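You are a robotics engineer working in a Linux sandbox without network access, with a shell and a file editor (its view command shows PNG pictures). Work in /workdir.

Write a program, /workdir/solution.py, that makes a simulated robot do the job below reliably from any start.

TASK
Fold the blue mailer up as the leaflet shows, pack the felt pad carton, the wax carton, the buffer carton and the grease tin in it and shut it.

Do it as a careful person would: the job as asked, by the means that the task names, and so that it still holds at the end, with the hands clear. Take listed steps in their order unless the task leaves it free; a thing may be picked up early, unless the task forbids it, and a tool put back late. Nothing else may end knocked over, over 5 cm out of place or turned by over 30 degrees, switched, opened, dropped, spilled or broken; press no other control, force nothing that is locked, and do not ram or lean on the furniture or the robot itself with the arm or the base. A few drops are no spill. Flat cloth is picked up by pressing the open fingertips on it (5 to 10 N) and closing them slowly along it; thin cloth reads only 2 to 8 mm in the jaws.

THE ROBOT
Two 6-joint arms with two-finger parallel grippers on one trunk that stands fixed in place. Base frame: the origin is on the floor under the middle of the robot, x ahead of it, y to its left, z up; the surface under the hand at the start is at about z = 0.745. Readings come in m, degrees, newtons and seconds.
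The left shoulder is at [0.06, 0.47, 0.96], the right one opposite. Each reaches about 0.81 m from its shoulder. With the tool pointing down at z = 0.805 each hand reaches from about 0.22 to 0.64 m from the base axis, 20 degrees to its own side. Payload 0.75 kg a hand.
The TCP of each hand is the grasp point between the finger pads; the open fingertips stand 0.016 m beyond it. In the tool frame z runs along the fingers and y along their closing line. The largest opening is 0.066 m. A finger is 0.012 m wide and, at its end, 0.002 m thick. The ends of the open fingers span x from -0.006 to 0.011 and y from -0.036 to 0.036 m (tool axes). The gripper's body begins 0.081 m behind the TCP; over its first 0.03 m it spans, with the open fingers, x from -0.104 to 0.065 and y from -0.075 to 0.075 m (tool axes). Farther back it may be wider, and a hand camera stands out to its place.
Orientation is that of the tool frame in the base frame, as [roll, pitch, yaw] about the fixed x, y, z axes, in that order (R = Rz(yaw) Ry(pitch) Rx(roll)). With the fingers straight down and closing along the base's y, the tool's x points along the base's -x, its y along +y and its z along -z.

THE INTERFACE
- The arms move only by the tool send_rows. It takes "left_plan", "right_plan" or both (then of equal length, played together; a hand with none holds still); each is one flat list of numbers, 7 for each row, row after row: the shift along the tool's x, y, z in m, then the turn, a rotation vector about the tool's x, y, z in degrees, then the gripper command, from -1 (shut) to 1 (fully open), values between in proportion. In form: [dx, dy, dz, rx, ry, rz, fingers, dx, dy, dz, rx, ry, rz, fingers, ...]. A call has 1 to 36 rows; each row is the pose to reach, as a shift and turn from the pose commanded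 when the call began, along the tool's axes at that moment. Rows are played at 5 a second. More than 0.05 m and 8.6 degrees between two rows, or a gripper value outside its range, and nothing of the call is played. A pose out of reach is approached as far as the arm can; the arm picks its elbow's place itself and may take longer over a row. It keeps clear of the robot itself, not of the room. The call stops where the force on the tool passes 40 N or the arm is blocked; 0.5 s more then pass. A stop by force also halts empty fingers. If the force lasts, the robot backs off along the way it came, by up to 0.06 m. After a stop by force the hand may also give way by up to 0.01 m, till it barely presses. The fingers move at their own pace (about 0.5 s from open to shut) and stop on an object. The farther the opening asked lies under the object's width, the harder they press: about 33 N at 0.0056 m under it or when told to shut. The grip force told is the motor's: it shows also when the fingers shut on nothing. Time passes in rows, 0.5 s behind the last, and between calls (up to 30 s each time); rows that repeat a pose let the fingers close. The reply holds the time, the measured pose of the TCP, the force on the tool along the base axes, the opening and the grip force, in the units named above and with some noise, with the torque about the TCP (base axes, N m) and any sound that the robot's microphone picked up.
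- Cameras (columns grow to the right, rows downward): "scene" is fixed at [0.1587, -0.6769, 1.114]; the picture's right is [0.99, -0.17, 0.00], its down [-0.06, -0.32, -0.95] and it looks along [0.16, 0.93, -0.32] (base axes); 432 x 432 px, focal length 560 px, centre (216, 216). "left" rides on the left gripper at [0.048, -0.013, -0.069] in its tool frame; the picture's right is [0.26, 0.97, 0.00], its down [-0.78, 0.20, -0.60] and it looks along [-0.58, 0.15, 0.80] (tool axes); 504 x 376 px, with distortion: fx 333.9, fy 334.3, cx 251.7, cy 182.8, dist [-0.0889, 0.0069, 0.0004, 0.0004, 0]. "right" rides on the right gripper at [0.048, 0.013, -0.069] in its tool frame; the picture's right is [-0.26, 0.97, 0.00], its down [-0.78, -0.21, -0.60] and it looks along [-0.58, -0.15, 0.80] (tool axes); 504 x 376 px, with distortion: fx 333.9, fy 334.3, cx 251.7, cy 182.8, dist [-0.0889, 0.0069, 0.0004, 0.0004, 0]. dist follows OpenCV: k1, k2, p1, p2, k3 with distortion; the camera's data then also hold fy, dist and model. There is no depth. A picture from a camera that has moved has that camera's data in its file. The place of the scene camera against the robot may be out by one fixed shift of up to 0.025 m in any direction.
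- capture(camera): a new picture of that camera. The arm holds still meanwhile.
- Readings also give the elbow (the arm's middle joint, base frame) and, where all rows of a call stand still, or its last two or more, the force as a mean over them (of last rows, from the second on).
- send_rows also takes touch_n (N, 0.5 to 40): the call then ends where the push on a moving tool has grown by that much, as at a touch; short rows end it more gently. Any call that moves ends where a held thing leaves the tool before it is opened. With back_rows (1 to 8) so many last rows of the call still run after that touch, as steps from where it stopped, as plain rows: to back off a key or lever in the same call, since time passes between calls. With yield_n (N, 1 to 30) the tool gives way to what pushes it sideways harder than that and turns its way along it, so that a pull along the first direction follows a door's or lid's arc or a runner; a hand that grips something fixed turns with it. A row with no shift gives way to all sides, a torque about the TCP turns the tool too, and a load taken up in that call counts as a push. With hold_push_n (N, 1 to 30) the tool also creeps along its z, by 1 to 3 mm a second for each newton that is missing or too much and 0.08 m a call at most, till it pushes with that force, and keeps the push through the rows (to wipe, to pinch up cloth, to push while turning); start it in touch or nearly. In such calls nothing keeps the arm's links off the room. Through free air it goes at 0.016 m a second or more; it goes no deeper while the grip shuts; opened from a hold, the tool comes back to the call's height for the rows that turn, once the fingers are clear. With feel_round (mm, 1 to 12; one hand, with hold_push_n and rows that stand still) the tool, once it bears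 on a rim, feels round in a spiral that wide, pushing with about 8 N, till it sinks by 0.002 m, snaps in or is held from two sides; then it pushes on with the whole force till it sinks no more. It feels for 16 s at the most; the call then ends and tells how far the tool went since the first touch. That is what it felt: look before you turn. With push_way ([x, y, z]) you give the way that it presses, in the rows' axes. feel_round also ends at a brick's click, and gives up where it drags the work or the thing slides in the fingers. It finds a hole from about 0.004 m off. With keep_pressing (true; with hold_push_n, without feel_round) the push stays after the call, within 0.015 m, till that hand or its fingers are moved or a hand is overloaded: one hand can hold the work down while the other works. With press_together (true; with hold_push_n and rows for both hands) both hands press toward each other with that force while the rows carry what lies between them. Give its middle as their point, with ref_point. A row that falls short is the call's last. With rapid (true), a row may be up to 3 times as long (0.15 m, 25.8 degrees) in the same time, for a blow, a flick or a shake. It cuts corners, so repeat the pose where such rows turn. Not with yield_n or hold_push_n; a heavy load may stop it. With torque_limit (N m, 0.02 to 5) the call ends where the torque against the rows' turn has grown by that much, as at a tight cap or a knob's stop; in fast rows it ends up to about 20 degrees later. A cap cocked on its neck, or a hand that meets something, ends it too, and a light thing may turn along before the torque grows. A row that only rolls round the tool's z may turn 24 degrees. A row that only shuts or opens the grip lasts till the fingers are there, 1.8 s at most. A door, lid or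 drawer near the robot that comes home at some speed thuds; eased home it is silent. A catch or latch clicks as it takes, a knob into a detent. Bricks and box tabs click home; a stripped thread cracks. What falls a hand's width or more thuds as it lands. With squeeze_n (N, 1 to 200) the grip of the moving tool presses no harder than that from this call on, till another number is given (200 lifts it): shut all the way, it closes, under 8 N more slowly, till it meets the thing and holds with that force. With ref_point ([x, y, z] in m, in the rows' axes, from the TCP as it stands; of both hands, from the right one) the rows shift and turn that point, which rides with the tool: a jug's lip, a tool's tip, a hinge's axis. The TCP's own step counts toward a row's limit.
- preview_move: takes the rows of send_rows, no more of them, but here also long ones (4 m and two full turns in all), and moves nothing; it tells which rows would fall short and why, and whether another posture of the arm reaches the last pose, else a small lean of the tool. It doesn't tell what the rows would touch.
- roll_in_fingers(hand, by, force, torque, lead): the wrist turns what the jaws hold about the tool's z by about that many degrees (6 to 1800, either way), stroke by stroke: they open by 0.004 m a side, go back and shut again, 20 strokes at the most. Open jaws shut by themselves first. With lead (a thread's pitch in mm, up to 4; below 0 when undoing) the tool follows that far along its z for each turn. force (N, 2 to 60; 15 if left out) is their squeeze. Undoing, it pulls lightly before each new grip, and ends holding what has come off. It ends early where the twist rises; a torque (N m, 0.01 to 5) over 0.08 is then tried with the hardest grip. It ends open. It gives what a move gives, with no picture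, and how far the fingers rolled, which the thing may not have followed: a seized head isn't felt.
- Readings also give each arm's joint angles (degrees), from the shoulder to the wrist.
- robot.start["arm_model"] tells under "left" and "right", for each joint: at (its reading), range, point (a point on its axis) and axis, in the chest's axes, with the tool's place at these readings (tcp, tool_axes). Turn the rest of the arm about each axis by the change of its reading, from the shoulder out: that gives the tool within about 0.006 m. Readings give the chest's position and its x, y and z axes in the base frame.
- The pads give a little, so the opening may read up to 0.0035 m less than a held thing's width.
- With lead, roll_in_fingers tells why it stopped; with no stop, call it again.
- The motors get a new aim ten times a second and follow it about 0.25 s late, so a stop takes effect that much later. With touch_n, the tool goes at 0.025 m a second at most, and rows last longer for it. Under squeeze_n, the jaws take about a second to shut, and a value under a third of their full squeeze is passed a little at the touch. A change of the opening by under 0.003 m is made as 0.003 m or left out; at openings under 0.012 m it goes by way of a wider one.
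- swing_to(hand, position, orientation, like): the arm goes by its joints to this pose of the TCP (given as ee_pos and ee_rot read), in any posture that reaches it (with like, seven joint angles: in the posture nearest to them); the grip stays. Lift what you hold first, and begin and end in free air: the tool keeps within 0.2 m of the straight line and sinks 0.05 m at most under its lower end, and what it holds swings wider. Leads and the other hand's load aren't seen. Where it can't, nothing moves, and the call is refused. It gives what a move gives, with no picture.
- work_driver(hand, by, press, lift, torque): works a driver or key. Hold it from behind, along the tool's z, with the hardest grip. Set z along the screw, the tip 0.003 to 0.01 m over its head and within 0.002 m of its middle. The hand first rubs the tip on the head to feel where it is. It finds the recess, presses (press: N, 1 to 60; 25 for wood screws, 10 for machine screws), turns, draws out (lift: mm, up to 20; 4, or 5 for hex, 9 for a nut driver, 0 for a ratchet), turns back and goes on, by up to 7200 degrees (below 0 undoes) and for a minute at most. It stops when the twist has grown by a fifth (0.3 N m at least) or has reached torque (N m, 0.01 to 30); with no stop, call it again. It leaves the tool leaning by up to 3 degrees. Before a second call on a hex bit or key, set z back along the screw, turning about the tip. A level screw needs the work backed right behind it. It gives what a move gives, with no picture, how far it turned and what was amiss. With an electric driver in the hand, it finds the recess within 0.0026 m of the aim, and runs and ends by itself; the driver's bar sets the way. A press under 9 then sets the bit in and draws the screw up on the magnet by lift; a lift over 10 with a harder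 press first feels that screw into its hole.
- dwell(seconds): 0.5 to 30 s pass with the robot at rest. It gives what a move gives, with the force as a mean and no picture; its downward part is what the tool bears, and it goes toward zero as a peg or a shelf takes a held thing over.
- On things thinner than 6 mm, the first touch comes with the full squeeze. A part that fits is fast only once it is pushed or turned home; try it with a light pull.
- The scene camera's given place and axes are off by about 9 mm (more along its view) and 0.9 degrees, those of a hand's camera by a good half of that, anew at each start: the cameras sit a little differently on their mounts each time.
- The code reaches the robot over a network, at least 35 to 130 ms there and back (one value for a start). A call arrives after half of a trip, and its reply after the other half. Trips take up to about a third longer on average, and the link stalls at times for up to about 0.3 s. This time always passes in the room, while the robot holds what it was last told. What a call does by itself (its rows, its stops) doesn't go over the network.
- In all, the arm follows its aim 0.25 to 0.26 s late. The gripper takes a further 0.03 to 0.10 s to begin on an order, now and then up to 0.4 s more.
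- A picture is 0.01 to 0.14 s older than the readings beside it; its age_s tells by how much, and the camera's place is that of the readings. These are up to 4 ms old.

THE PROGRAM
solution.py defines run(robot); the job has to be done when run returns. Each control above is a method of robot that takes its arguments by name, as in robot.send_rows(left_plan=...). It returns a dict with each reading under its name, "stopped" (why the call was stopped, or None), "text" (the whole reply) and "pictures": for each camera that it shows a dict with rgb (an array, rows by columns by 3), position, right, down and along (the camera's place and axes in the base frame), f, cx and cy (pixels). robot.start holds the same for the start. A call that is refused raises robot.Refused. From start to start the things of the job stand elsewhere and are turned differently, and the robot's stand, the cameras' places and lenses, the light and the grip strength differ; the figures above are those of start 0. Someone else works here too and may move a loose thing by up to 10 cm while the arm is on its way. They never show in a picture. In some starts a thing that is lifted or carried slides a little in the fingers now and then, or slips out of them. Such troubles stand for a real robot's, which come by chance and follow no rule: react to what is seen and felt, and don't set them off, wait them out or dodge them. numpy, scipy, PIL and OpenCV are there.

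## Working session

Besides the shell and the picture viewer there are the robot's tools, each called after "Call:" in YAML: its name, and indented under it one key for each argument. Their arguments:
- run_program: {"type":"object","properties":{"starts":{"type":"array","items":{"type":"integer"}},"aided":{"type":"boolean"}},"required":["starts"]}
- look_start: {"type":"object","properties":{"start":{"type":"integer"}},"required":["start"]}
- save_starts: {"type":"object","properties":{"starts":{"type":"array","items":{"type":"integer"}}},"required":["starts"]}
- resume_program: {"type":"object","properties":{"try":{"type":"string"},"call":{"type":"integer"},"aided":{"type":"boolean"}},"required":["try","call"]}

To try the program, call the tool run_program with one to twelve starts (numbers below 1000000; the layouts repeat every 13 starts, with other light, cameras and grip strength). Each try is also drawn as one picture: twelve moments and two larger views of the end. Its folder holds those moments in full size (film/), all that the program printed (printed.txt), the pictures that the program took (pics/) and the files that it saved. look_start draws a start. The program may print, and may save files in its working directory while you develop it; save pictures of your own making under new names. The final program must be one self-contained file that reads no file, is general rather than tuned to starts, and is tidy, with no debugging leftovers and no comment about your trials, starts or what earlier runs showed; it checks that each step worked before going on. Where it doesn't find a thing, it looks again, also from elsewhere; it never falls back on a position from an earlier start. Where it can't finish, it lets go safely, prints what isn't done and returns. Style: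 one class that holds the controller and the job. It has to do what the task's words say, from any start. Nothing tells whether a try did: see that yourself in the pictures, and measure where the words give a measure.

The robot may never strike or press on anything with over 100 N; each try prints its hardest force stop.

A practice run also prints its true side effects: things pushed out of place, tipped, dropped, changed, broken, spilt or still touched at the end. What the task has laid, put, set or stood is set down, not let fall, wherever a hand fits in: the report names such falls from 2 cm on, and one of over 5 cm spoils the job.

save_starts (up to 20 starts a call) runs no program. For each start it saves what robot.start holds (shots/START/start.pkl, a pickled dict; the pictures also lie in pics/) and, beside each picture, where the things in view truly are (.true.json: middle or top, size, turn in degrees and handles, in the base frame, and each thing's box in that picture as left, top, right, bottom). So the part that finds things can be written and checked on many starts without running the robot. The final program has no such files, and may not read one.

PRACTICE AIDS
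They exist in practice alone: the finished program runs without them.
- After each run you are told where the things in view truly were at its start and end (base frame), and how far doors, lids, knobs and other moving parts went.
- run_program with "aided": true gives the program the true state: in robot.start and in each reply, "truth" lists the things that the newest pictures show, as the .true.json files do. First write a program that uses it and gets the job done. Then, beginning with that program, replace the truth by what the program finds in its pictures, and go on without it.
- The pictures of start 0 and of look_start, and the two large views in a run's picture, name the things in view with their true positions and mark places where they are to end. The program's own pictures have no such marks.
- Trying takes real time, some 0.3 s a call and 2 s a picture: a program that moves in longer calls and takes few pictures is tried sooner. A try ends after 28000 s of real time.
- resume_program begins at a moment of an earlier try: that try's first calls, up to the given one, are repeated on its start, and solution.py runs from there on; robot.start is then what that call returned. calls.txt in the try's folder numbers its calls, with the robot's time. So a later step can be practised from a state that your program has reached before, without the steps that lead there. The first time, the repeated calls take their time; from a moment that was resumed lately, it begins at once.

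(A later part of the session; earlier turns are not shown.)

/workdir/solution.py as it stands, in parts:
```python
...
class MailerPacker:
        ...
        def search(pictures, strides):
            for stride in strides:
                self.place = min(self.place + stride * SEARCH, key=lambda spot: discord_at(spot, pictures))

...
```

View /tmp/a.png

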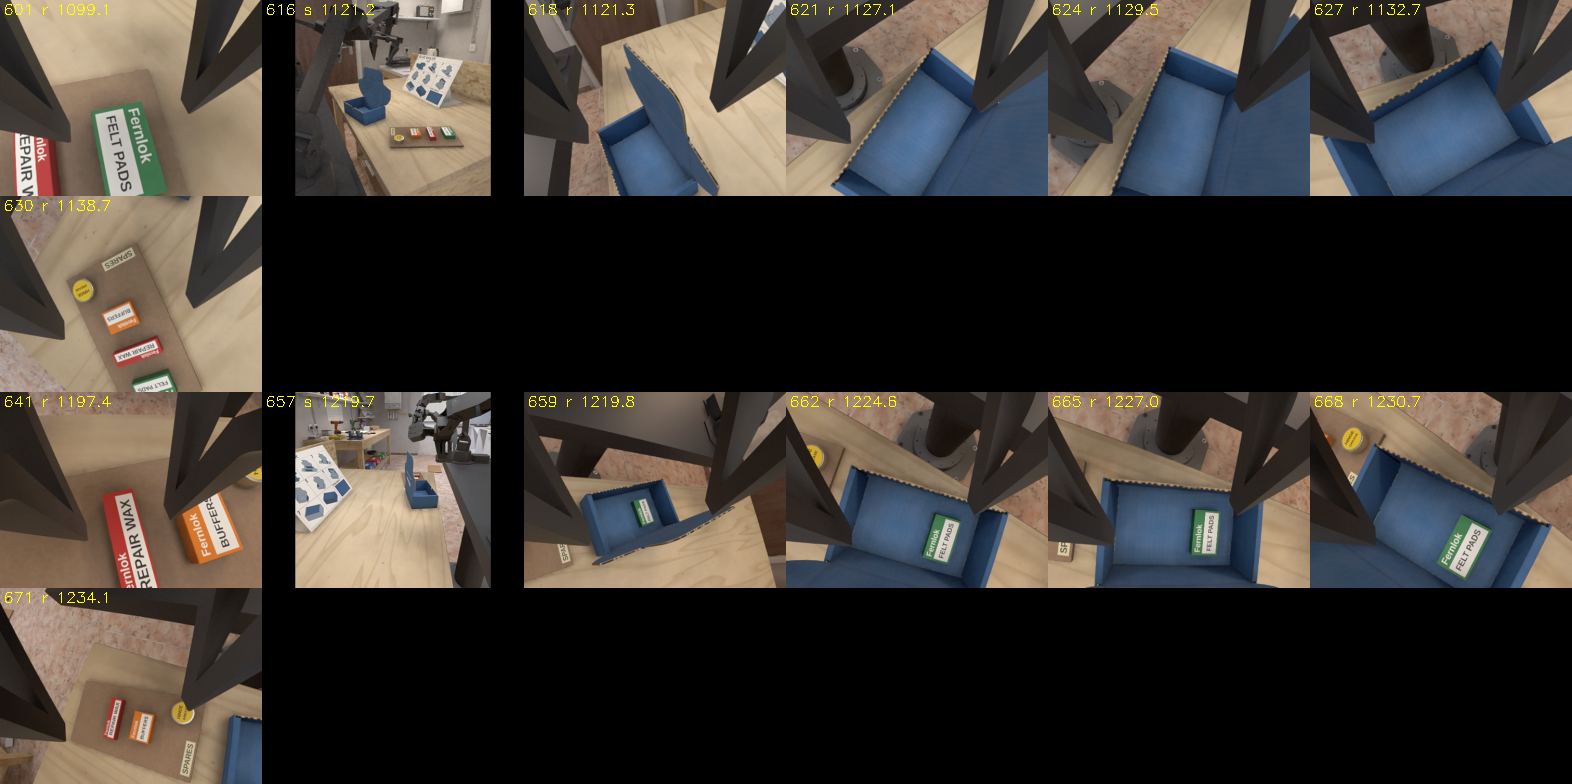

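```bash
cd /workdir; cmp solution.py dev/clean_139.py && echo same; grep -n -i -E "note_|self\.show|open\(|pickle|truth|trial|start [0-9]|debug|TODO|imwrite" solution.py; grep -n "print(" solution.py; awk 'length>130' solution.py | wc -l
```

```text
same
742:        def trial(name, angle):
765:                self.angles[name] = min([self.angles[name], *np.arange(lowest, highest, 6)], key=lambda angle: trial(name, angle))
1062:            print("sliding: something lies under the fingers")
1504:                print(f"the {hand} hand could not draw back: {trouble}")
1798:            print(f"{what}: {trouble}")
1822:                print(f"Not done ({trouble}): {', '.join([step[0], *(rest[0] for rest in steps)])}.")
1824:        print("The mailer is folded, packed and shut.")
7
```

Call:
run_program:
  starts: [155,156,157,158,159,160,161,162,163,164,165,166]
  aided: false

```text
start 155: the program ran to its end; ended at 1625 s after 920 calls; force stops 0; side effects: none; picture: runs/143_start155/film.png
truly, at the start (base frame, m): blue mailer middle [0.431, 0.313, 0.746], turned -71.0 degrees; felt pad carton middle [0.464, -0.048, 0.763], turned 46.0 degrees; blue mailer inside top [0.435, 0.315, 0.748], turned -71.0 degrees; wax carton middle [0.513, -0.095, 0.763], turned 46.0 degrees; buffer carton middle [0.56, -0.141, 0.763], turned 46.0 degrees; grease tin middle [0.64, -0.159, 0.763], turned 46.0 degrees; blue mailer right front ear middle [0.385, 0.163, 0.746], turned to -0.0 degrees (shut 90.0, open 0.0); blue mailer front wall middle [0.342, 0.283, 0.746], turned to 0.0 degrees (shut 90.0, open 0.0); spares board middle [0.534, -0.116, 0.749], turned 46.0 degrees; blue mailer right outer wall middle [0.475, 0.185, 0.746], turned to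 0.0 degrees (shut 90.0, open 0.0); blue mailer right wall top middle [0.487, 0.151, 0.746], turned to 0.0 degrees (shut 90.0, open 0.0); blue mailer right inner wall middle [0.499, 0.117, 0.746], turned to 0.0 degrees (shut 90.0, open 0.0); blue mailer left front ear middle [0.302, 0.404, 0.746], turned to -0.0 degrees (shut 90.0, open 0.0); blue mailer right back ear middle [0.56, 0.223, 0.746], turned to 0.0 degrees (shut 90.0, open 0.0); blue mailer back wall middle [0.52, 0.344, 0.746], turned to -0.0 degrees (shut 90.0, open 0.0); blue mailer left outer wall middle [0.387, 0.442, 0.746], turned to 0.0 degrees (shut 90.0, open 0.0)
truly, at the end (base frame, m): blue mailer left wall top middle [0.444, 0.298, 0.812], turned to 81.5 degrees (shut 90.0, open 0.0); blue mailer left lid wing middle [0.441, 0.289, 0.785], turned to 93.0 degrees (shut 90.0, open 0.0); blue mailer left outer wall middle [0.445, 0.302, 0.779], turned to 89.6 degrees (shut 90.0, open 0.0); blue mailer left inner wall middle [0.443, 0.295, 0.781], turned to 97.8 degrees (shut 90.0, open 0.0); blue mailer right wall top middle [0.38, 0.108, 0.812], turned to 80.1 degrees (shut 90.0, open 0.0); blue mailer lid middle [0.413, 0.203, 0.809], turned to 91.2 degrees (shut 90.0, open 0.0); blue mailer right lid wing middle [0.384, 0.117, 0.785], turned to 93.2 degrees (shut 90.0, open 0.0); blue mailer right outer wall middle [0.379, 0.105, 0.779], turned to 89.7 degrees (shut 90.0, open 0.0); blue mailer right inner wall middle [0.381, 0.112, 0.781], turned to 100.0 degrees (shut 90.0, open 0.0); blue mailer front wall middle [0.354, 0.223, 0.779], turned to 89.3 degrees (shut 90.0, open 0.0); blue mailer tuck flap middle [0.356, 0.222, 0.778], turned to 88.4 degrees (shut 90.0, open 0.0); blue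 mailer back wall middle [0.47, 0.184, 0.779], turned to 91.0 degrees (shut 90.0, open 0.0); spares board middle [0.536, -0.122, 0.749], turned 47.0 degrees
truly, parts that move: blue mailer right front ear turns from 90 (shut) to 0 (open) degrees: -0 at the start, -9.8 to 172 on the way, 89.6 at the end; blue mailer front wall turns from 90 (shut) to 0 (open) degrees: 0 at the start, 0 to 148.5 on the way, 89.3 at the end; blue mailer right outer wall turns from 90 (shut) to 0 (open) degrees: 0 at the start, 0 to 90.4 on the way, 89.7 at the end; blue mailer right wall top turns from 90 (shut) to 0 (open) degrees: 0 at the start, -0.6 to 110.6 on the way, 80.1 at the end; blue mailer right inner wall turns from 90 (shut) to 0 (open) degrees: 0 at the start, 0 to 119.5 on the way, 100 at the end; blue mailer left front ear turns from 90 (shut) to 0 (open) degrees: -0 at the start, -33 to 161.5 on the way, 89.5 at the end; blue mailer right back ear turns from 90 (shut) to 0 (open) degrees: 0 at the start, -9.6 to 144.8 on the way, 89.6 at the end; blue mailer back wall turns from 90 (shut) to 0 (open) degrees: -0 at the start, -0 to 147.4 on the way, 91 at the end
The mailer is folded, packed and shut.

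start 156: the program ran to its end; ended at 1668 s after 994 calls; force stops 2, the hardest at 40 N; side effects: none; picture: runs/143_start156/film.png
truly, at the start (base frame, m): blue mailer middle [0.284, 0.305, 0.746], turned -96.0 degrees; felt pad carton middle [0.331, -0.221, 0.763], turned 160.0 degrees; blue mailer inside top [0.288, 0.305, 0.748], turned -96.0 degrees; wax carton middle [0.354, -0.157, 0.763], turned 160.0 degrees; buffer carton middle [0.376, -0.095, 0.763], turned 160.0 degrees; grease tin middle [0.361, -0.015, 0.763], turned 160.0 degrees; spares board middle [0.364, -0.129, 0.749], turned 160.0 degrees; blue mailer right back ear middle [0.362, 0.168, 0.746], turned to 0.0 degrees (shut 90.0, open 0.0); blue mailer right inner wall middle [0.261, 0.099, 0.746], turned to 0.0 degrees (shut 90.0, open 0.0); blue mailer back wall middle [0.377, 0.295, 0.746], turned to -0.0 degrees (shut 90.0, open 0.0); blue mailer right outer wall middle [0.269, 0.17, 0.746], turned to 0.0 degrees (shut 90.0, open 0.0); blue mailer right lid wing middle [0.457, 0.169, 0.746], turned to 0.0 degrees (shut 90.0, open 0.0); blue mailer lid middle [0.469, 0.284, 0.746], turned to -0.0 degrees (shut 90.0, open 0.0); blue mailer right front ear middle [0.177, 0.189, 0.746], turned to -0.0 degrees (shut 90.0, open 0.0); blue mailer front wall middle [0.19, 0.315, 0.746], turned to 0.0 degrees (shut 90.0, open 0.0); blue mailer left back ear middle [0.39, 0.421, 0.746], turned to 0.0 degrees (shut 90.0, open 0.0)
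truly, at the end (base frame, m): blue mailer left wall top middle [0.436, 0.296, 0.812], turned to 82.8 degrees (shut 90.0, open 0.0); blue mailer left lid wing middle [0.434, 0.287, 0.785], turned to 92.9 degrees (shut 90.0, open 0.0); blue mailer left outer wall middle [0.436, 0.3, 0.779], turned to 89.6 degrees (shut 90.0, open 0.0); blue mailer left inner wall middle [0.435, 0.293, 0.78], turned to 96.5 degrees (shut 90.0, open 0.0); blue mailer right wall top middle [0.381, 0.104, 0.812], turned to 79.8 degrees (shut 90.0, open 0.0); blue mailer lid middle [0.409, 0.2, 0.809], turned to 91.1 degrees (shut 90.0, open 0.0); blue mailer right lid wing middle [0.384, 0.112, 0.785], turned to 92.9 degrees (shut 90.0, open 0.0); blue mailer right outer wall middle [0.38, 0.1, 0.779], turned to 89.7 degrees (shut 90.0, open 0.0); blue mailer right inner wall middle [0.382, 0.107, 0.781], turned to 99.5 degrees (shut 90.0, open 0.0); blue mailer front wall middle [0.349, 0.217, 0.779], turned to 89.3 degrees (shut 90.0, open 0.0); blue mailer tuck flap middle [0.352, 0.216, 0.778], turned to 88.5 degrees (shut 90.0, open 0.0); blue mailer back wall middle [0.467, 0.183, 0.779], turned to 91.1 degrees (shut 90.0, open 0.0); spares board middle [0.371, -0.12, 0.749], turned 160.0 degrees; mailer leaflet middle [0.704, 0.356, 0.878], turned -84.0 degrees
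truly, parts that move: blue mailer right back ear turns from 90 (shut) to 0 (open) degrees: 0 at the start, -8.8 to 147.3 on the way, 89.6 at the end; blue mailer right inner wall turns from 90 (shut) to 0 (open) degrees: 0 at the start, -0.1 to 117.1 on the way, 99.5 at the end; blue mailer back wall turns from 90 (shut) to 0 (open) degrees: -0 at the start, -0 to 146.9 on the way, 91.1 at the end; blue mailer right outer wall turns from 90 (shut) to 0 (open) degrees: 0 at the start, 0 to 90.4 on the way, 89.7 at the end; blue mailer right lid wing turns from 90 (shut) to 0 (open) degrees: 0 at the start, -1.5 to 172 on the way, 92.9 at the end; blue mailer lid turns from 90 (shut) to 0 (open) degrees: -0 at the start, -3.2 to 91.2 on the way, 91.1 at the end; blue mailer right front ear turns from 90 (shut) to 0 (open) degrees: -0 at the start, -9.8 to 171.2 on the way, 89.6 at the end; blue mailer front wall turns from 90 (shut) to 0 (open) degrees: 0 at the start, 0 to 148.5 on the way, 89.3 at the end
sliding: the left arm was stopped: stopped in row 3 (left hand): the force on the tool passed its limit at 40 N (the readings are from after the stop); the commanded pose is now the measured one
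sliding: the left arm was stopped: stopped in row 4 (left hand): the force on the tool passed its limit at 40 N (the readings are from after the stop); the commanded pose is now the measured one
The mailer is folded, packed and shut.

start 157: the program ran to its end; ended at 1575 s after 922 calls; force stops 0; side effects: none; picture: runs/143_start157/film.png
truly, at the start (base frame, m): blue mailer middle [0.404, 0.181, 0.746], turned -75.0 degrees; felt pad carton middle [0.688, -0.327, 0.763], turned -116.0 degrees; blue mailer inside top [0.408, 0.182, 0.748], turned -75.0 degrees; wax carton middle [0.627, -0.297, 0.763], turned -116.0 degrees; buffer carton middle [0.568, -0.268, 0.763], turned -116.0 degrees; grease tin middle [0.487, -0.275, 0.763], turned -116.0 degrees; blue mailer right front ear middle [0.348, 0.034, 0.746], turned to -0.0 degrees (shut 90.0, open 0.0); blue mailer front wall middle [0.314, 0.156, 0.746], turned to 0.0 degrees (shut 90.0, open 0.0); blue mailer right outer wall middle [0.44, 0.05, 0.746], turned to 0.0 degrees (shut 90.0, open 0.0); blue mailer right wall top middle [0.449, 0.015, 0.746], turned to 0.0 degrees (shut 90.0, open 0.0); spares board middle [0.6, -0.284, 0.749], turned -116.0 degrees; blue mailer right inner wall middle [0.459, -0.019, 0.746], turned to 0.0 degrees (shut 90.0, open 0.0); blue mailer left front ear middle [0.281, 0.28, 0.746], turned to -0.0 degrees (shut 90.0, open 0.0); blue mailer right back ear middle [0.527, 0.082, 0.746], turned to 0.0 degrees (shut 90.0, open 0.0); blue mailer back wall middle [0.495, 0.206, 0.746], turned to -0.0 degrees (shut 90.0, open 0.0); blue mailer left outer wall middle [0.369, 0.312, 0.746], turned to 0.0 degrees (shut 90.0, open 0.0)
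truly, at the end (base frame, m): blue mailer left wall top middle [0.438, 0.159, 0.812], turned to 80.3 degrees (shut 90.0, open 0.0); blue mailer left lid wing middle [0.435, 0.15, 0.785], turned to 93.0 degrees (shut 90.0, open 0.0); blue mailer left outer wall middle [0.439, 0.162, 0.779], turned to 89.7 degrees (shut 90.0, open 0.0); blue mailer left inner wall middle [0.436, 0.155, 0.781], turned to 99.0 degrees (shut 90.0, open 0.0); blue mailer right wall top middle [0.367, -0.029, 0.812], turned to 80.5 degrees (shut 90.0, open 0.0); blue mailer lid middle [0.402, 0.065, 0.809], turned to 91.0 degrees (shut 90.0, open 0.0); blue mailer right lid wing middle [0.371, -0.02, 0.785], turned to 92.8 degrees (shut 90.0, open 0.0); blue mailer right outer wall middle [0.366, -0.032, 0.779], turned to 89.7 degrees (shut 90.0, open 0.0); blue mailer right inner wall middle [0.368, -0.026, 0.781], turned to 99.2 degrees (shut 90.0, open 0.0); blue mailer back wall middle [0.459, 0.043, 0.779], turned to 91.2 degrees (shut 90.0, open 0.0); blue mailer tuck flap middle [0.347, 0.086, 0.778], turned to 88.6 degrees (shut 90.0, open 0.0); blue mailer front wall middle [0.344, 0.087, 0.779], turned to 89.2 degrees (shut 90.0, open 0.0); spares board middle [0.608, -0.284, 0.749], turned -120.0 degrees; mailer leaflet middle [0.853, 0.127, 0.878], turned -89.0 degrees
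truly, parts that move: blue mailer right front ear turns from 90 (shut) to 0 (open) degrees: -0 at the start, -9.6 to 172 on the way, 89.6 at the end; blue mailer front wall turns from 90 (shut) to 0 (open) degrees: 0 at the start, 0 to 148.4 on the way, 89.2 at the end; blue mailer right outer wall turns from 90 (shut) to 0 (open) degrees: 0 at the start, 0 to 90.4 on the way, 89.7 at the end; blue mailer right wall top turns from 90 (shut) to 0 (open) degrees: 0 at the start, 0 to 105.6 on the way, 80.5 at the end; blue mailer right inner wall turns from 90 (shut) to 0 (open) degrees: 0 at the start, -0.4 to 118.1 on the way, 99.2 at the end; blue mailer left front ear turns from 90 (shut) to 0 (open) degrees: -0 at the start, -34.2 to 163.5 on the way, 89.6 at the end; blue mailer right back ear turns from 90 (shut) to 0 (open) degrees: 0 at the start, -9.2 to 144.5 on the way, 89.6 at the end; blue mailer back wall turns from 90 (shut) to 0 (open) degrees: -0 at the start, -0 to 147.3 on the way, 91.2 at the end
The mailer is folded, packed and shut.

start 158: the program ran to its end; ended at 1552 s after 902 calls; force stops 0; side effects: none; picture: runs/143_start158/film.png
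truly, at the start (base frame, m): blue mailer middle [0.316, 0.228, 0.746], turned -72.0 degrees; felt pad carton middle [0.39, -0.311, 0.763], turned -180.0 degrees; blue mailer inside top [0.32, 0.23, 0.748], turned -72.0 degrees; wax carton middle [0.39, -0.243, 0.763], turned -180.0 degrees; buffer carton middle [0.39, -0.177, 0.763], turned -180.0 degrees; grease tin middle [0.348, -0.107, 0.763], turned -180.0 degrees; spares board middle [0.39, -0.213, 0.749], turned -180.0 degrees; blue mailer right outer wall middle [0.359, 0.099, 0.746], turned to 0.0 degrees (shut 90.0, open 0.0); blue mailer right wall top middle [0.37, 0.065, 0.746], turned to 0.0 degrees (shut 90.0, open 0.0); blue mailer right front ear middle [0.268, 0.078, 0.746], turned to -0.0 degrees (shut 90.0, open 0.0); blue mailer right inner wall middle [0.381, 0.032, 0.746], turned to 0.0 degrees (shut 90.0, open 0.0); blue mailer right back ear middle [0.444, 0.137, 0.746], turned to 0.0 degrees (shut 90.0, open 0.0); blue mailer front wall middle [0.227, 0.199, 0.746], turned to 0.0 degrees (shut 90.0, open 0.0); blue mailer back wall middle [0.405, 0.258, 0.746], turned to -0.0 degrees (shut 90.0, open 0.0); blue mailer right lid wing middle [0.53, 0.177, 0.746], turned to 0.0 degrees (shut 90.0, open 0.0); blue mailer lid middle [0.493, 0.287, 0.746], turned to -0.0 degrees (shut 90.0, open 0.0)
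truly, at the end (base frame, m): blue mailer left wall top middle [0.45, 0.182, 0.812], turned to 83.1 degrees (shut 90.0, open 0.0); blue mailer left lid wing middle [0.448, 0.172, 0.785], turned to 93.2 degrees (shut 90.0, open 0.0); blue mailer left outer wall middle [0.452, 0.185, 0.779], turned to 89.6 degrees (shut 90.0, open 0.0); blue mailer left inner wall middle [0.449, 0.178, 0.78], turned to 96.2 degrees (shut 90.0, open 0.0); blue mailer right wall top middle [0.38, -0.006, 0.812], turned to 81.8 degrees (shut 90.0, open 0.0); blue mailer lid middle [0.415, 0.088, 0.809], turned to 91.2 degrees (shut 90.0, open 0.0); blue mailer front wall middle [0.357, 0.11, 0.779], turned to 89.3 degrees (shut 90.0, open 0.0); blue mailer right lid wing middle [0.384, 0.003, 0.785], turned to 92.9 degrees (shut 90.0, open 0.0); blue mailer tuck flap middle [0.36, 0.109, 0.778], turned to 88.5 degrees (shut 90.0, open 0.0); blue mailer right outer wall middle [0.379, -0.009, 0.779], turned to 89.6 degrees (shut 90.0, open 0.0); blue mailer right inner wall middle [0.381, -0.002, 0.78], turned to 97.5 degrees (shut 90.0, open 0.0); blue mailer back wall middle [0.472, 0.066, 0.779], turned to 91.1 degrees (shut 90.0, open 0.0); spares board middle [0.395, -0.215, 0.749], turned -179.0 degrees; mailer leaflet middle [0.804, 0.239, 0.878], turned -81.0 degrees
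truly, parts that move: blue mailer right outer wall turns from 90 (shut) to 0 (open) degrees: 0 at the start, 0 to 90.4 on the way, 89.6 at the end; blue mailer right wall top turns from 90 (shut) to 0 (open) degrees: 0 at the start, 0 to 112 on the way, 81.8 at the end; blue mailer right front ear turns from 90 (shut) to 0 (open) degrees: -0 at the start, -9.1 to 170.5 on the way, 89.5 at the end; blue mailer right inner wall turns from 90 (shut) to 0 (open) degrees: 0 at the start, -0.1 to 115.3 on the way, 97.5 at the end; blue mailer right back ear turns from 90 (shut) to 0 (open) degrees: 0 at the start, -8.7 to 145.9 on the way, 89.6 at the end; blue mailer front wall turns from 90 (shut) to 0 (open) degrees: 0 at the start, 0 to 147.9 on the way, 89.3 at the end; blue mailer back wall turns from 90 (shut) to 0 (open) degrees: -0 at the start, -0 to 146.9 on the way, 91.1 at the end; blue mailer right lid wing turns from 90 (shut) to 0 (open) degrees: 0 at the start, 0 to 172 on the way, 92.9 at the end
The mailer is folded, packed and shut.

start 159: the program ran to its end; ended at 1704 s after 952 calls; force stops 1, the hardest at 43 N; side effects: none; picture: runs/143_start159/film.png
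truly, at the start (base frame, m): blue mailer middle [0.377, 0.241, 0.746], turned -101.0 degrees; felt pad carton middle [0.452, -0.258, 0.763], turned -140.0 degrees; blue mailer inside top [0.38, 0.24, 0.748], turned -101.0 degrees; wax carton middle [0.408, -0.206, 0.763], turned -140.0 degrees; buffer carton middle [0.366, -0.155, 0.763], turned -140.0 degrees; grease tin middle [0.288, -0.129, 0.763], turned -140.0 degrees; blue mailer right outer wall middle [0.35, 0.107, 0.746], turned to 0.0 degrees (shut 90.0, open 0.0); blue mailer right wall top middle [0.343, 0.072, 0.746], turned to 0.0 degrees (shut 90.0, open 0.0); blue mailer right front ear middle [0.261, 0.134, 0.746], turned to -0.0 degrees (shut 90.0, open 0.0); blue mailer right inner wall middle [0.336, 0.038, 0.746], turned to 0.0 degrees (shut 90.0, open 0.0); blue mailer right back ear middle [0.442, 0.098, 0.746], turned to 0.0 degrees (shut 90.0, open 0.0); blue mailer front wall middle [0.285, 0.259, 0.746], turned to 0.0 degrees (shut 90.0, open 0.0); blue mailer back wall middle [0.469, 0.222, 0.746], turned to -0.0 degrees (shut 90.0, open 0.0); spares board middle [0.389, -0.183, 0.749], turned -140.0 degrees; blue mailer right lid wing middle [0.537, 0.09, 0.746], turned to 0.0 degrees (shut 90.0, open 0.0); blue mailer lid middle [0.559, 0.204, 0.746], turned to -0.0 degrees (shut 90.0, open 0.0)
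truly, at the end (base frame, m): blue mailer left wall top middle [0.429, 0.233, 0.812], turned to 81.7 degrees (shut 90.0, open 0.0); blue mailer left lid wing middle [0.426, 0.223, 0.785], turned to 94.4 degrees (shut 90.0, open 0.0); blue mailer left outer wall middle [0.43, 0.236, 0.779], turned to 89.6 degrees (shut 90.0, open 0.0); blue mailer left inner wall middle [0.428, 0.229, 0.78], turned to 97.6 degrees (shut 90.0, open 0.0); blue mailer right wall top middle [0.355, 0.047, 0.812], turned to 80.3 degrees (shut 90.0, open 0.0); blue mailer lid middle [0.392, 0.14, 0.809], turned to 91.1 degrees (shut 90.0, open 0.0); blue mailer right lid wing middle [0.359, 0.055, 0.785], turned to 93.3 degrees (shut 90.0, open 0.0); blue mailer right outer wall middle [0.354, 0.044, 0.779], turned to 89.7 degrees (shut 90.0, open 0.0); blue mailer right inner wall middle [0.356, 0.05, 0.781], turned to 99.9 degrees (shut 90.0, open 0.0); blue mailer front wall middle [0.335, 0.163, 0.779], turned to 89.3 degrees (shut 90.0, open 0.0); blue mailer tuck flap middle [0.337, 0.161, 0.778], turned to 88.5 degrees (shut 90.0, open 0.0); blue mailer back wall middle [0.449, 0.117, 0.779], turned to 91.1 degrees (shut 90.0, open 0.0); spares board middle [0.398, -0.173, 0.749], turned -139.0 degrees; mailer leaflet middle [0.803, 0.247, 0.878], turned -88.0 degrees
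truly, parts that move: blue mailer right outer wall turns from 90 (shut) to 0 (open) degrees: 0 at the start, 0 to 90.4 on the way, 89.7 at the end; blue mailer right wall top turns from 90 (shut) to 0 (open) degrees: 0 at the start, -0.3 to 102.8 on the way, 80.3 at the end; blue mailer right front ear turns from 90 (shut) to 0 (open) degrees: -0 at the start, -9.6 to 170.8 on the way, 89.6 at the end; blue mailer right inner wall turns from 90 (shut) to 0 (open) degrees: 0 at the start, -0.1 to 121.8 on the way, 99.9 at the end; blue mailer right back ear turns from 90 (shut) to 0 (open) degrees: 0 at the start, -9.2 to 147.8 on the way, 89.6 at the end; blue mailer front wall turns from 90 (shut) to 0 (open) degrees: 0 at the start, 0 to 148.2 on the way, 89.3 at the end; blue mailer back wall turns from 90 (shut) to 0 (open) degrees: -0 at the start, -0 to 147 on the way, 91.1 at the end; blue mailer right lid wing turns from 90 (shut) to 0 (open) degrees: 0 at the start, -5.3 to 172 on the way, 93.3 at the end
back wall up: the left arm was stopped: stopped in row 4 (right hand): the force on the tool passed its limit at 43 N (the readings are from after the stop); the commanded pose is now the measured one
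The mailer is folded, packed and shut.

start 160: the program ran to its end; ended at 1502 s after 833 calls; force stops 0; side effects: none; picture: runs/143_start160/film.png
truly, at the start (base frame, m): blue mailer middle [0.386, 0.152, 0.746], turned -84.0 degrees; felt pad carton middle [0.424, -0.345, 0.763], turned -169.0 degrees; blue mailer inside top [0.39, 0.152, 0.748], turned -84.0 degrees; wax carton middle [0.41, -0.278, 0.763], turned -169.0 degrees; buffer carton middle [0.398, -0.213, 0.763], turned -169.0 degrees; grease tin middle [0.343, -0.153, 0.763], turned -169.0 degrees; blue mailer right front ear middle [0.306, 0.016, 0.746], turned to -0.0 degrees (shut 90.0, open 0.0); blue mailer right outer wall middle [0.399, 0.016, 0.746], turned to 0.0 degrees (shut 90.0, open 0.0); blue mailer front wall middle [0.292, 0.143, 0.746], turned to 0.0 degrees (shut 90.0, open 0.0); blue mailer right wall top middle [0.402, -0.019, 0.746], turned to 0.0 degrees (shut 90.0, open 0.0); spares board middle [0.405, -0.249, 0.749], turned -169.0 degrees; blue mailer right inner wall middle [0.406, -0.054, 0.746], turned to 0.0 degrees (shut 90.0, open 0.0); blue mailer right back ear middle [0.49, 0.034, 0.746], turned to 0.0 degrees (shut 90.0, open 0.0); blue mailer back wall middle [0.479, 0.161, 0.746], turned to -0.0 degrees (shut 90.0, open 0.0); blue mailer left front ear middle [0.281, 0.27, 0.746], turned to -0.0 degrees (shut 90.0, open 0.0); blue mailer left outer wall middle [0.372, 0.287, 0.746], turned to 0.0 degrees (shut 90.0, open 0.0)
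truly, at the end (base frame, m): blue mailer left wall top middle [0.445, 0.158, 0.812], turned to 81.3 degrees (shut 90.0, open 0.0); blue mailer right wall top middle [0.372, -0.029, 0.812], turned to 79.9 degrees (shut 90.0, open 0.0); blue mailer left lid wing middle [0.442, 0.149, 0.785], turned to 93.1 degrees (shut 90.0, open 0.0); blue mailer left outer wall middle [0.446, 0.161, 0.779], turned to 89.6 degrees (shut 90.0, open 0.0); blue mailer left inner wall middle [0.444, 0.154, 0.781], turned to 98.0 degrees (shut 90.0, open 0.0); blue mailer right lid wing middle [0.376, -0.021, 0.785], turned to 91.2 degrees (shut 90.0, open 0.0); blue mailer right inner wall middle [0.373, -0.026, 0.781], turned to 100.2 degrees (shut 90.0, open 0.0); blue mailer right outer wall middle [0.371, -0.032, 0.779], turned to 89.7 degrees (shut 90.0, open 0.0); blue mailer lid middle [0.409, 0.064, 0.809], turned to 91.0 degrees (shut 90.0, open 0.0); blue mailer front wall middle [0.351, 0.087, 0.779], turned to 89.2 degrees (shut 90.0, open 0.0); blue mailer tuck flap middle [0.354, 0.086, 0.778], turned to 88.6 degrees (shut 90.0, open 0.0); blue mailer back wall middle [0.465, 0.042, 0.779], turned to 91.2 degrees (shut 90.0, open 0.0); spares board middle [0.405, -0.249, 0.749], turned -169.0 degrees; mailer leaflet middle [0.858, 0.184, 0.878], turned -89.0 degrees
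truly, parts that move: blue mailer right front ear turns from 90 (shut) to 0 (open) degrees: -0 at the start, -8.6 to 170.2 on the way, 89.6 at the end; blue mailer right outer wall turns from 90 (shut) to 0 (open) degrees: 0 at the start, 0 to 90.4 on the way, 89.7 at the end; blue mailer front wall turns from 90 (shut) to 0 (open) degrees: 0 at the start, 0 to 147.5 on the way, 89.2 at the end; blue mailer right wall top turns from 90 (shut) to 0 (open) degrees: 0 at the start, 0 to 100.9 on the way, 79.9 at the end; blue mailer right inner wall turns from 90 (shut) to 0 (open) degrees: 0 at the start, 0 to 121.7 on the way, 100.2 at the end; blue mailer right back ear turns from 90 (shut) to 0 (open) degrees: 0 at the start, -9.4 to 145.7 on the way, 89.6 at the end; blue mailer back wall turns from 90 (shut) to 0 (open) degrees: -0 at the start, -0 to 147.4 on the way, 91.2 at the end; blue mailer left front ear turns from 90 (shut) to 0 (open) degrees: -0 at the start, -33 to 162.4 on the way, 89.6 at the end
The mailer is folded, packed and shut.

start 161: the program ran to its end; ended at 1675 s after 949 calls; force stops 2, the hardest at 40 N; side effects: none; picture: runs/143_start161/film.png
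truly, at the start (base frame, m): blue mailer middle [0.372, 0.346, 0.746], turned -95.0 degrees; felt pad carton middle [0.607, -0.103, 0.763], turned -69.0 degrees; blue mailer inside top [0.376, 0.346, 0.748], turned -95.0 degrees; wax carton middle [0.543, -0.127, 0.763], turned -69.0 degrees; buffer carton middle [0.481, -0.151, 0.763], turned -69.0 degrees; grease tin middle [0.431, -0.215, 0.763], turned -69.0 degrees; spares board middle [0.515, -0.138, 0.749], turned -69.0 degrees; blue mailer right wall top middle [0.357, 0.175, 0.746], turned to 0.0 degrees (shut 90.0, open 0.0); blue mailer right inner wall middle [0.354, 0.14, 0.746], turned to 0.0 degrees (shut 90.0, open 0.0); blue mailer right outer wall middle [0.36, 0.211, 0.746], turned to 0.0 degrees (shut 90.0, open 0.0); blue mailer right front ear middle [0.268, 0.227, 0.746], turned to -0.0 degrees (shut 90.0, open 0.0); blue mailer right back ear middle [0.453, 0.211, 0.746], turned to 0.0 degrees (shut 90.0, open 0.0); blue mailer front wall middle [0.279, 0.354, 0.746], turned to 0.0 degrees (shut 90.0, open 0.0); blue mailer back wall middle [0.466, 0.338, 0.746], turned to -0.0 degrees (shut 90.0, open 0.0); blue mailer right lid wing middle [0.548, 0.214, 0.746], turned to 0.0 degrees (shut 90.0, open 0.0); blue mailer lid middle [0.558, 0.33, 0.746], turned to -0.0 degrees (shut 90.0, open 0.0)
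truly, at the end (base frame, m): blue mailer left wall top middle [0.436, 0.242, 0.812], turned to 82.6 degrees (shut 90.0, open 0.0); blue mailer left lid wing middle [0.434, 0.232, 0.785], turned to 93.3 degrees (shut 90.0, open 0.0); blue mailer left outer wall middle [0.437, 0.245, 0.779], turned to 89.6 degrees (shut 90.0, open 0.0); blue mailer left inner wall middle [0.435, 0.238, 0.78], turned to 96.7 degrees (shut 90.0, open 0.0); blue mailer lid middle [0.408, 0.146, 0.809], turned to 91.2 degrees (shut 90.0, open 0.0); blue mailer right wall top middle [0.378, 0.05, 0.812], turned to 81.8 degrees (shut 90.0, open 0.0); blue mailer front wall middle [0.348, 0.164, 0.779], turned to 89.4 degrees (shut 90.0, open 0.0); blue mailer tuck flap middle [0.351, 0.163, 0.778], turned to 88.4 degrees (shut 90.0, open 0.0); blue mailer right lid wing middle [0.381, 0.059, 0.785], turned to 93.0 degrees (shut 90.0, open 0.0); blue mailer right outer wall middle [0.377, 0.047, 0.779], turned to 89.6 degrees (shut 90.0, open 0.0); blue mailer right inner wall middle [0.379, 0.054, 0.78], turned to 97.5 degrees (shut 90.0, open 0.0); blue mailer back wall middle [0.465, 0.128, 0.779], turned to 91.0 degrees (shut 90.0, open 0.0); spares board middle [0.527, -0.135, 0.749], turned -70.0 degrees; mailer leaflet middle [0.806, 0.259, 0.878], turned -89.0 degrees
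truly, parts that move: blue mailer right wall top turns from 90 (shut) to 0 (open) degrees: 0 at the start, -0.1 to 116.3 on the way, 81.8 at the end; blue mailer right inner wall turns from 90 (shut) to 0 (open) degrees: 0 at the start, -1.2 to 115.5 on the way, 97.5 at the end; blue mailer right outer wall turns from 90 (shut) to 0 (open) degrees: 0 at the start, 0 to 90.8 on the way, 89.6 at the end; blue mailer right front ear turns from 90 (shut) to 0 (open) degrees: -0 at the start, -9.4 to 172 on the way, 89.5 at the end; blue mailer right back ear turns from 90 (shut) to 0 (open) degrees: 0 at the start, -9.4 to 144 on the way, 89.6 at the end; blue mailer front wall turns from 90 (shut) to 0 (open) degrees: 0 at the start, 0 to 148 on the way, 89.4 at the end; blue mailer back wall turns from 90 (shut) to 0 (open) degrees: -0 at the start, -0 to 147.2 on the way, 91 at the end; blue mailer right lid wing turns from 90 (shut) to 0 (open) degrees: 0 at the start, -0.5 to 172 on the way, 93 at the end
sliding: the left arm was stopped: stopped in row 4 (left hand): the force on the tool passed its limit at 40 N (the readings are from after the stop); the commanded pose is now the measured one
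sliding: the left arm was stopped: stopped in row 7 (left hand): the force on the tool passed its limit at 40 N (the readings are from after the stop); the commanded pose is now the measured one
The mailer is folded, packed and shut.

start 162: the program ran to its end; ended at 1627 s after 922 calls; force stops 0; side effects: none; picture: runs/143_start162/film.png
truly, at the start (base frame, m): blue mailer middle [0.36, 0.341, 0.746], turned -63.0 degrees; felt pad carton middle [0.549, -0.034, 0.763], turned -101.0 degrees; blue mailer inside top [0.364, 0.343, 0.748], turned -63.0 degrees; wax carton middle [0.483, -0.021, 0.763], turned -101.0 degrees; buffer carton middle [0.418, -0.008, 0.763], turned -101.0 degrees; grease tin middle [0.341, -0.036, 0.763], turned -101.0 degrees; spares board middle [0.453, -0.015, 0.749], turned -101.0 degrees; blue mailer back wall middle [0.444, 0.384, 0.746], turned to -0.0 degrees (shut 90.0, open 0.0); blue mailer front wall middle [0.276, 0.3, 0.746], turned to 0.0 degrees (shut 90.0, open 0.0); blue mailer right outer wall middle [0.421, 0.22, 0.746], turned to 0.0 degrees (shut 90.0, open 0.0); blue mailer left outer wall middle [0.299, 0.463, 0.746], turned to 0.0 degrees (shut 90.0, open 0.0); blue mailer right inner wall middle [0.452, 0.156, 0.746], turned to 0.0 degrees (shut 90.0, open 0.0); blue mailer right front ear middle [0.334, 0.186, 0.746], turned to -0.0 degrees (shut 90.0, open 0.0); blue mailer right back ear middle [0.5, 0.269, 0.746], turned to 0.0 degrees (shut 90.0, open 0.0); blue mailer left back ear middle [0.386, 0.497, 0.746], turned to 0.0 degrees (shut 90.0, open 0.0); blue mailer left front ear middle [0.22, 0.414, 0.746], turned to -0.0 degrees (shut 90.0, open 0.0)
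truly, at the end (base frame, m): blue mailer left wall top middle [0.448, 0.354, 0.812], turned to 81.4 degrees (shut 90.0, open 0.0); blue mailer left lid wing middle [0.445, 0.345, 0.785], turned to 93.3 degrees (shut 90.0, open 0.0); blue mailer left outer wall middle [0.45, 0.357, 0.779], turned to 89.6 degrees (shut 90.0, open 0.0); blue mailer left inner wall middle [0.447, 0.351, 0.781], turned to 97.9 degrees (shut 90.0, open 0.0); blue mailer right wall top middle [0.375, 0.168, 0.812], turned to 80.0 degrees (shut 90.0, open 0.0); blue mailer lid middle [0.412, 0.261, 0.809], turned to 91.1 degrees (shut 90.0, open 0.0); blue mailer right lid wing middle [0.379, 0.176, 0.785], turned to 92.9 degrees (shut 90.0, open 0.0); blue mailer right outer wall middle [0.374, 0.165, 0.779], turned to 89.7 degrees (shut 90.0, open 0.0); blue mailer right inner wall middle [0.376, 0.171, 0.781], turned to 100.1 degrees (shut 90.0, open 0.0); blue mailer front wall middle [0.354, 0.284, 0.779], turned to 89.2 degrees (shut 90.0, open 0.0); blue mailer tuck flap middle [0.357, 0.283, 0.778], turned to 88.6 degrees (shut 90.0, open 0.0); blue mailer back wall middle [0.468, 0.239, 0.779], turned to 91.2 degrees (shut 90.0, open 0.0); spares board middle [0.448, -0.005, 0.749], turned -98.0 degrees; mailer leaflet middle [0.807, 0.334, 0.878], turned -90.0 degrees
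truly, parts that move: blue mailer back wall turns from 90 (shut) to 0 (open) degrees: -0 at the start, -0 to 147.9 on the way, 91.2 at the end; blue mailer front wall turns from 90 (shut) to 0 (open) degrees: 0 at the start, 0 to 148 on the way, 89.2 at the end; blue mailer right outer wall turns from 90 (shut) to 0 (open) degrees: 0 at the start, 0 to 90.4 on the way, 89.7 at the end; blue mailer left outer wall turns from 90 (shut) to 0 (open) degrees: 0 at the start, 0 to 90.4 on the way, 89.6 at the end; blue mailer right inner wall turns from 90 (shut) to 0 (open) degrees: 0 at the start, -0.5 to 119.7 on the way, 100.1 at the end; blue mailer right front ear turns from 90 (shut) to 0 (open) degrees: -0 at the start, -9 to 169.8 on the way, 89.6 at the end; blue mailer right back ear turns from 90 (shut) to 0 (open) degrees: 0 at the start, -10.2 to 145.1 on the way, 89.6 at the end; blue mailer left back ear turns from 90 (shut) to 0 (open) degrees: 0 at the start, -31.8 to 161.8 on the way, 89.6 at the end
The mailer is folded, packed and shut.

start 163: the program ran to its end; ended at 1621 s after 890 calls; force stops 0; side effects: none; picture: runs/143_start163/film.png
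truly, at the start (base frame, m): blue mailer middle [0.34, 0.239, 0.746], turned -85.0 degrees; felt pad carton middle [0.499, -0.268, 0.763], turned -147.0 degrees; blue mailer inside top [0.344, 0.239, 0.748], turned -85.0 degrees; wax carton middle [0.462, -0.211, 0.763], turned -147.0 degrees; buffer carton middle [0.425, -0.156, 0.763], turned -147.0 degrees; grease tin middle [0.352, -0.12, 0.763], turned -147.0 degrees; spares board middle [0.445, -0.186, 0.749], turned -147.0 degrees; blue mailer right outer wall middle [0.352, 0.104, 0.746], turned to 0.0 degrees (shut 90.0, open 0.0); blue mailer right front ear middle [0.259, 0.104, 0.746], turned to -0.0 degrees (shut 90.0, open 0.0); blue mailer right wall top middle [0.355, 0.068, 0.746], turned to 0.0 degrees (shut 90.0, open 0.0); blue mailer right inner wall middle [0.358, 0.033, 0.746], turned to 0.0 degrees (shut 90.0, open 0.0); blue mailer front wall middle [0.247, 0.231, 0.746], turned to 0.0 degrees (shut 90.0, open 0.0); blue mailer right back ear middle [0.444, 0.12, 0.746], turned to 0.0 degrees (shut 90.0, open 0.0); blue mailer back wall middle [0.434, 0.247, 0.746], turned to -0.0 degrees (shut 90.0, open 0.0); blue mailer right lid wing middle [0.537, 0.14, 0.746], turned to 0.0 degrees (shut 90.0, open 0.0); blue mailer lid middle [0.526, 0.255, 0.746], turned to -0.0 degrees (shut 90.0, open 0.0)
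truly, at the end (base frame, m): blue mailer left wall top middle [0.454, 0.233, 0.812], turned to 80.8 degrees (shut 90.0, open 0.0); blue mailer left lid wing middle [0.451, 0.223, 0.785], turned to 94.6 degrees (shut 90.0, open 0.0); blue mailer left outer wall middle [0.456, 0.236, 0.779], turned to 89.6 degrees (shut 90.0, open 0.0); blue mailer left inner wall middle [0.453, 0.229, 0.781], turned to 98.5 degrees (shut 90.0, open 0.0); blue mailer right wall top middle [0.384, 0.045, 0.812], turned to 80.4 degrees (shut 90.0, open 0.0); blue mailer lid middle [0.42, 0.139, 0.809], turned to 91.1 degrees (shut 90.0, open 0.0); blue mailer right lid wing middle [0.388, 0.054, 0.785], turned to 93.2 degrees (shut 90.0, open 0.0); blue mailer right outer wall middle [0.383, 0.042, 0.779], turned to 89.7 degrees (shut 90.0, open 0.0); blue mailer right inner wall middle [0.385, 0.048, 0.781], turned to 99.8 degrees (shut 90.0, open 0.0); blue mailer back wall middle [0.476, 0.118, 0.779], turned to 91.1 degrees (shut 90.0, open 0.0); blue mailer front wall middle [0.361, 0.161, 0.779], turned to 89.3 degrees (shut 90.0, open 0.0); blue mailer tuck flap middle [0.364, 0.16, 0.778], turned to 88.5 degrees (shut 90.0, open 0.0); mailer leaflet middle [0.757, 0.308, 0.878], turned -82.0 degrees; spares board middle [0.449, -0.182, 0.749], turned -143.0 degrees
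truly, parts that move: blue mailer right outer wall turns from 90 (shut) to 0 (open) degrees: 0 at the start, 0 to 90.4 on the way, 89.7 at the end; blue mailer right front ear turns from 90 (shut) to 0 (open) degrees: -0 at the start, -9.8 to 168.9 on the way, 89.6 at the end; blue mailer right wall top turns from 90 (shut) to 0 (open) degrees: 0 at the start, 0 to 115 on the way, 80.4 at the end; blue mailer right inner wall turns from 90 (shut) to 0 (open) degrees: 0 at the start, -0.9 to 121.9 on the way, 99.8 at the end; blue mailer front wall turns from 90 (shut) to 0 (open) degrees: 0 at the start, 0 to 148.1 on the way, 89.3 at the end; blue mailer right back ear turns from 90 (shut) to 0 (open) degrees: 0 at the start, -9.9 to 148.5 on the way, 89.6 at the end; blue mailer back wall turns from 90 (shut) to 0 (open) degrees: -0 at the start, -0 to 147.6 on the way, 91.1 at the end; blue mailer right lid wing turns from 90 (shut) to 0 (open) degrees: 0 at the start, -0.8 to 172 on the way, 93.2 at the end
The mailer is folded, packed and shut.

start 164: the program ran to its end; ended at 1648 s after 922 calls; force stops 0; side effects: none; picture: runs/143_start164/film.png
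truly, at the start (base frame, m): blue mailer middle [0.322, 0.092, 0.746], turned -75.0 degrees; felt pad carton middle [0.477, -0.218, 0.763], turned -23.0 degrees; blue mailer inside top [0.326, 0.093, 0.748], turned -75.0 degrees; wax carton middle [0.45, -0.281, 0.763], turned -23.0 degrees; buffer carton middle [0.425, -0.341, 0.763], turned -23.0 degrees; grease tin middle [0.436, -0.422, 0.763], turned -23.0 degrees; blue mailer right front ear middle [0.265, -0.055, 0.746], turned to -0.0 degrees (shut 90.0, open 0.0); blue mailer right outer wall middle [0.357, -0.04, 0.746], turned to 0.0 degrees (shut 90.0, open 0.0); blue mailer front wall middle [0.231, 0.068, 0.746], turned to 0.0 degrees (shut 90.0, open 0.0); blue mailer right wall top middle [0.366, -0.074, 0.746], turned to 0.0 degrees (shut 90.0, open 0.0); blue mailer right inner wall middle [0.375, -0.108, 0.746], turned to 0.0 degrees (shut 90.0, open 0.0); blue mailer right back ear middle [0.444, -0.008, 0.746], turned to 0.0 degrees (shut 90.0, open 0.0); blue mailer back wall middle [0.413, 0.116, 0.746], turned to -0.0 degrees (shut 90.0, open 0.0); blue mailer left front ear middle [0.2, 0.191, 0.746], turned to -0.0 degrees (shut 90.0, open 0.0); spares board middle [0.439, -0.308, 0.749], turned -23.0 degrees; blue mailer left outer wall middle [0.287, 0.223, 0.746], turned to 0.0 degrees (shut 90.0, open 0.0)
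truly, at the end (base frame, m): blue mailer left wall top middle [0.45, 0.158, 0.812], turned to 81.5 degrees (shut 90.0, open 0.0); blue mailer right wall top middle [0.377, -0.028, 0.812], turned to 79.6 degrees (shut 90.0, open 0.0); blue mailer left lid wing middle [0.447, 0.149, 0.785], turned to 92.9 degrees (shut 90.0, open 0.0); blue mailer left outer wall middle [0.451, 0.161, 0.779], turned to 89.6 degrees (shut 90.0, open 0.0); blue mailer left inner wall middle [0.449, 0.155, 0.78], turned to 97.8 degrees (shut 90.0, open 0.0); blue mailer right lid wing middle [0.382, -0.018, 0.785], turned to 97.2 degrees (shut 90.0, open 0.0); blue mailer right inner wall middle [0.379, -0.025, 0.781], turned to 99.6 degrees (shut 90.0, open 0.0); blue mailer right outer wall middle [0.376, -0.031, 0.779], turned to 89.7 degrees (shut 90.0, open 0.0); blue mailer lid middle [0.414, 0.065, 0.809], turned to 91.0 degrees (shut 90.0, open 0.0); blue mailer front wall middle [0.356, 0.088, 0.779], turned to 89.2 degrees (shut 90.0, open 0.0); blue mailer tuck flap middle [0.359, 0.087, 0.778], turned to 88.6 degrees (shut 90.0, open 0.0); blue mailer back wall middle [0.47, 0.043, 0.779], turned to 91.2 degrees (shut 90.0, open 0.0); spares board middle [0.439, -0.308, 0.749], turned -23.0 degrees; mailer leaflet middle [0.807, 0.089, 0.878], turned -90.0 degrees
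truly, parts that move: blue mailer right front ear turns from 90 (shut) to 0 (open) degrees: -0 at the start, -9.4 to 172 on the way, 89.6 at the end; blue mailer right outer wall turns from 90 (shut) to 0 (open) degrees: 0 at the start, 0 to 90.4 on the way, 89.7 at the end; blue mailer front wall turns from 90 (shut) to 0 (open) degrees: 0 at the start, 0 to 147.9 on the way, 89.2 at the end; blue mailer right wall top turns from 90 (shut) to 0 (open) degrees: 0 at the start, 0 to 114.8 on the way, 79.6 at the end; blue mailer right inner wall turns from 90 (shut) to 0 (open) degrees: 0 at the start, -1.4 to 120.7 on the way, 99.6 at the end; blue mailer right back ear turns from 90 (shut) to 0 (open) degrees: 0 at the start, -9.8 to 146.8 on the way, 89.6 at the end; blue mailer back wall turns from 90 (shut) to 0 (open) degrees: -0 at the start, -0 to 147.6 on the way, 91.2 at the end; blue mailer left front ear turns from 90 (shut) to 0 (open) degrees: -0 at the start, -32.2 to 160.8 on the way, 89.5 at the end
grease tin carried: the right hand did not get hold
The mailer is folded, packed and shut.

start 165: the program ran to its end; ended at 1657 s after 936 calls; force stops 1, the hardest at 40 N; side effects: none; picture: runs/143_start165/film.png
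truly, at the start (base frame, m): blue mailer middle [0.261, 0.257, 0.746], turned -102.0 degrees; felt pad carton middle [0.467, -0.118, 0.763], turned -102.0 degrees; blue mailer inside top [0.265, 0.256, 0.748], turned -102.0 degrees; wax carton middle [0.4, -0.104, 0.763], turned -102.0 degrees; buffer carton middle [0.336, -0.09, 0.763], turned -102.0 degrees; grease tin middle [0.259, -0.117, 0.763], turned -102.0 degrees; spares board middle [0.371, -0.098, 0.749], turned -102.0 degrees; blue mailer back wall middle [0.353, 0.237, 0.746], turned to -0.0 degrees (shut 90.0, open 0.0); blue mailer lid middle [0.444, 0.218, 0.746], turned to -0.0 degrees (shut 90.0, open 0.0); blue mailer right back ear middle [0.326, 0.113, 0.746], turned to 0.0 degrees (shut 90.0, open 0.0); blue mailer right inner wall middle [0.219, 0.054, 0.746], turned to 0.0 degrees (shut 90.0, open 0.0); blue mailer right lid wing middle [0.421, 0.104, 0.746], turned to 0.0 degrees (shut 90.0, open 0.0); blue mailer left back ear middle [0.378, 0.362, 0.746], turned to 0.0 degrees (shut 90.0, open 0.0); blue mailer right wall top middle [0.226, 0.089, 0.746], turned to 0.0 degrees (shut 90.0, open 0.0); blue mailer right outer wall middle [0.233, 0.124, 0.746], turned to 0.0 degrees (shut 90.0, open 0.0); blue mailer left lid wing middle [0.468, 0.332, 0.746], turned to 0.0 degrees (shut 90.0, open 0.0)
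truly, at the end (base frame, m): blue mailer left wall top middle [0.449, 0.267, 0.812], turned to 80.9 degrees (shut 90.0, open 0.0); blue mailer left lid wing middle [0.447, 0.258, 0.785], turned to 93.2 degrees (shut 90.0, open 0.0); blue mailer left outer wall middle [0.45, 0.27, 0.779], turned to 89.6 degrees (shut 90.0, open 0.0); blue mailer left inner wall middle [0.448, 0.263, 0.781], turned to 98.4 degrees (shut 90.0, open 0.0); blue mailer right wall top middle [0.39, 0.076, 0.812], turned to 80.0 degrees (shut 90.0, open 0.0); blue mailer lid middle [0.42, 0.171, 0.809], turned to 91.0 degrees (shut 90.0, open 0.0); blue mailer right lid wing middle [0.393, 0.085, 0.785], turned to 93.1 degrees (shut 90.0, open 0.0); blue mailer right outer wall middle [0.389, 0.072, 0.779], turned to 89.7 degrees (shut 90.0, open 0.0); blue mailer right inner wall middle [0.391, 0.079, 0.781], turned to 100.2 degrees (shut 90.0, open 0.0); blue mailer front wall middle [0.36, 0.19, 0.779], turned to 89.2 degrees (shut 90.0, open 0.0); blue mailer tuck flap middle [0.363, 0.189, 0.778], turned to 88.6 degrees (shut 90.0, open 0.0); spares board middle [0.372, -0.093, 0.749], turned -98.0 degrees; blue mailer back wall middle [0.478, 0.153, 0.779], turned to 91.2 degrees (shut 90.0, open 0.0); mailer leaflet middle [0.757, 0.338, 0.878], turned -88.0 degrees
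truly, parts that move: blue mailer back wall turns from 90 (shut) to 0 (open) degrees: -0 at the start, -0 to 147.7 on the way, 91.2 at the end; blue mailer lid turns from 90 (shut) to 0 (open) degrees: -0 at the start, -5.6 to 91.1 on the way, 91 at the end; blue mailer right back ear turns from 90 (shut) to 0 (open) degrees: 0 at the start, -9.9 to 144.1 on the way, 89.6 at the end; blue mailer right inner wall turns from 90 (shut) to 0 (open) degrees: 0 at the start, -0.6 to 121.9 on the way, 100.2 at the end; blue mailer right lid wing turns from 90 (shut) to 0 (open) degrees: 0 at the start, -1.9 to 172 on the way, 93.1 at the end; blue mailer left back ear turns from 90 (shut) to 0 (open) degrees: 0 at the start, -31.8 to 161.3 on the way, 89.6 at the end; blue mailer right wall top turns from 90 (shut) to 0 (open) degrees: 0 at the start, 0 to 113.8 on the way, 80 at the end; blue mailer right outer wall turns from 90 (shut) to 0 (open) degrees: 0 at the start, 0 to 90.4 on the way, 89.7 at the end
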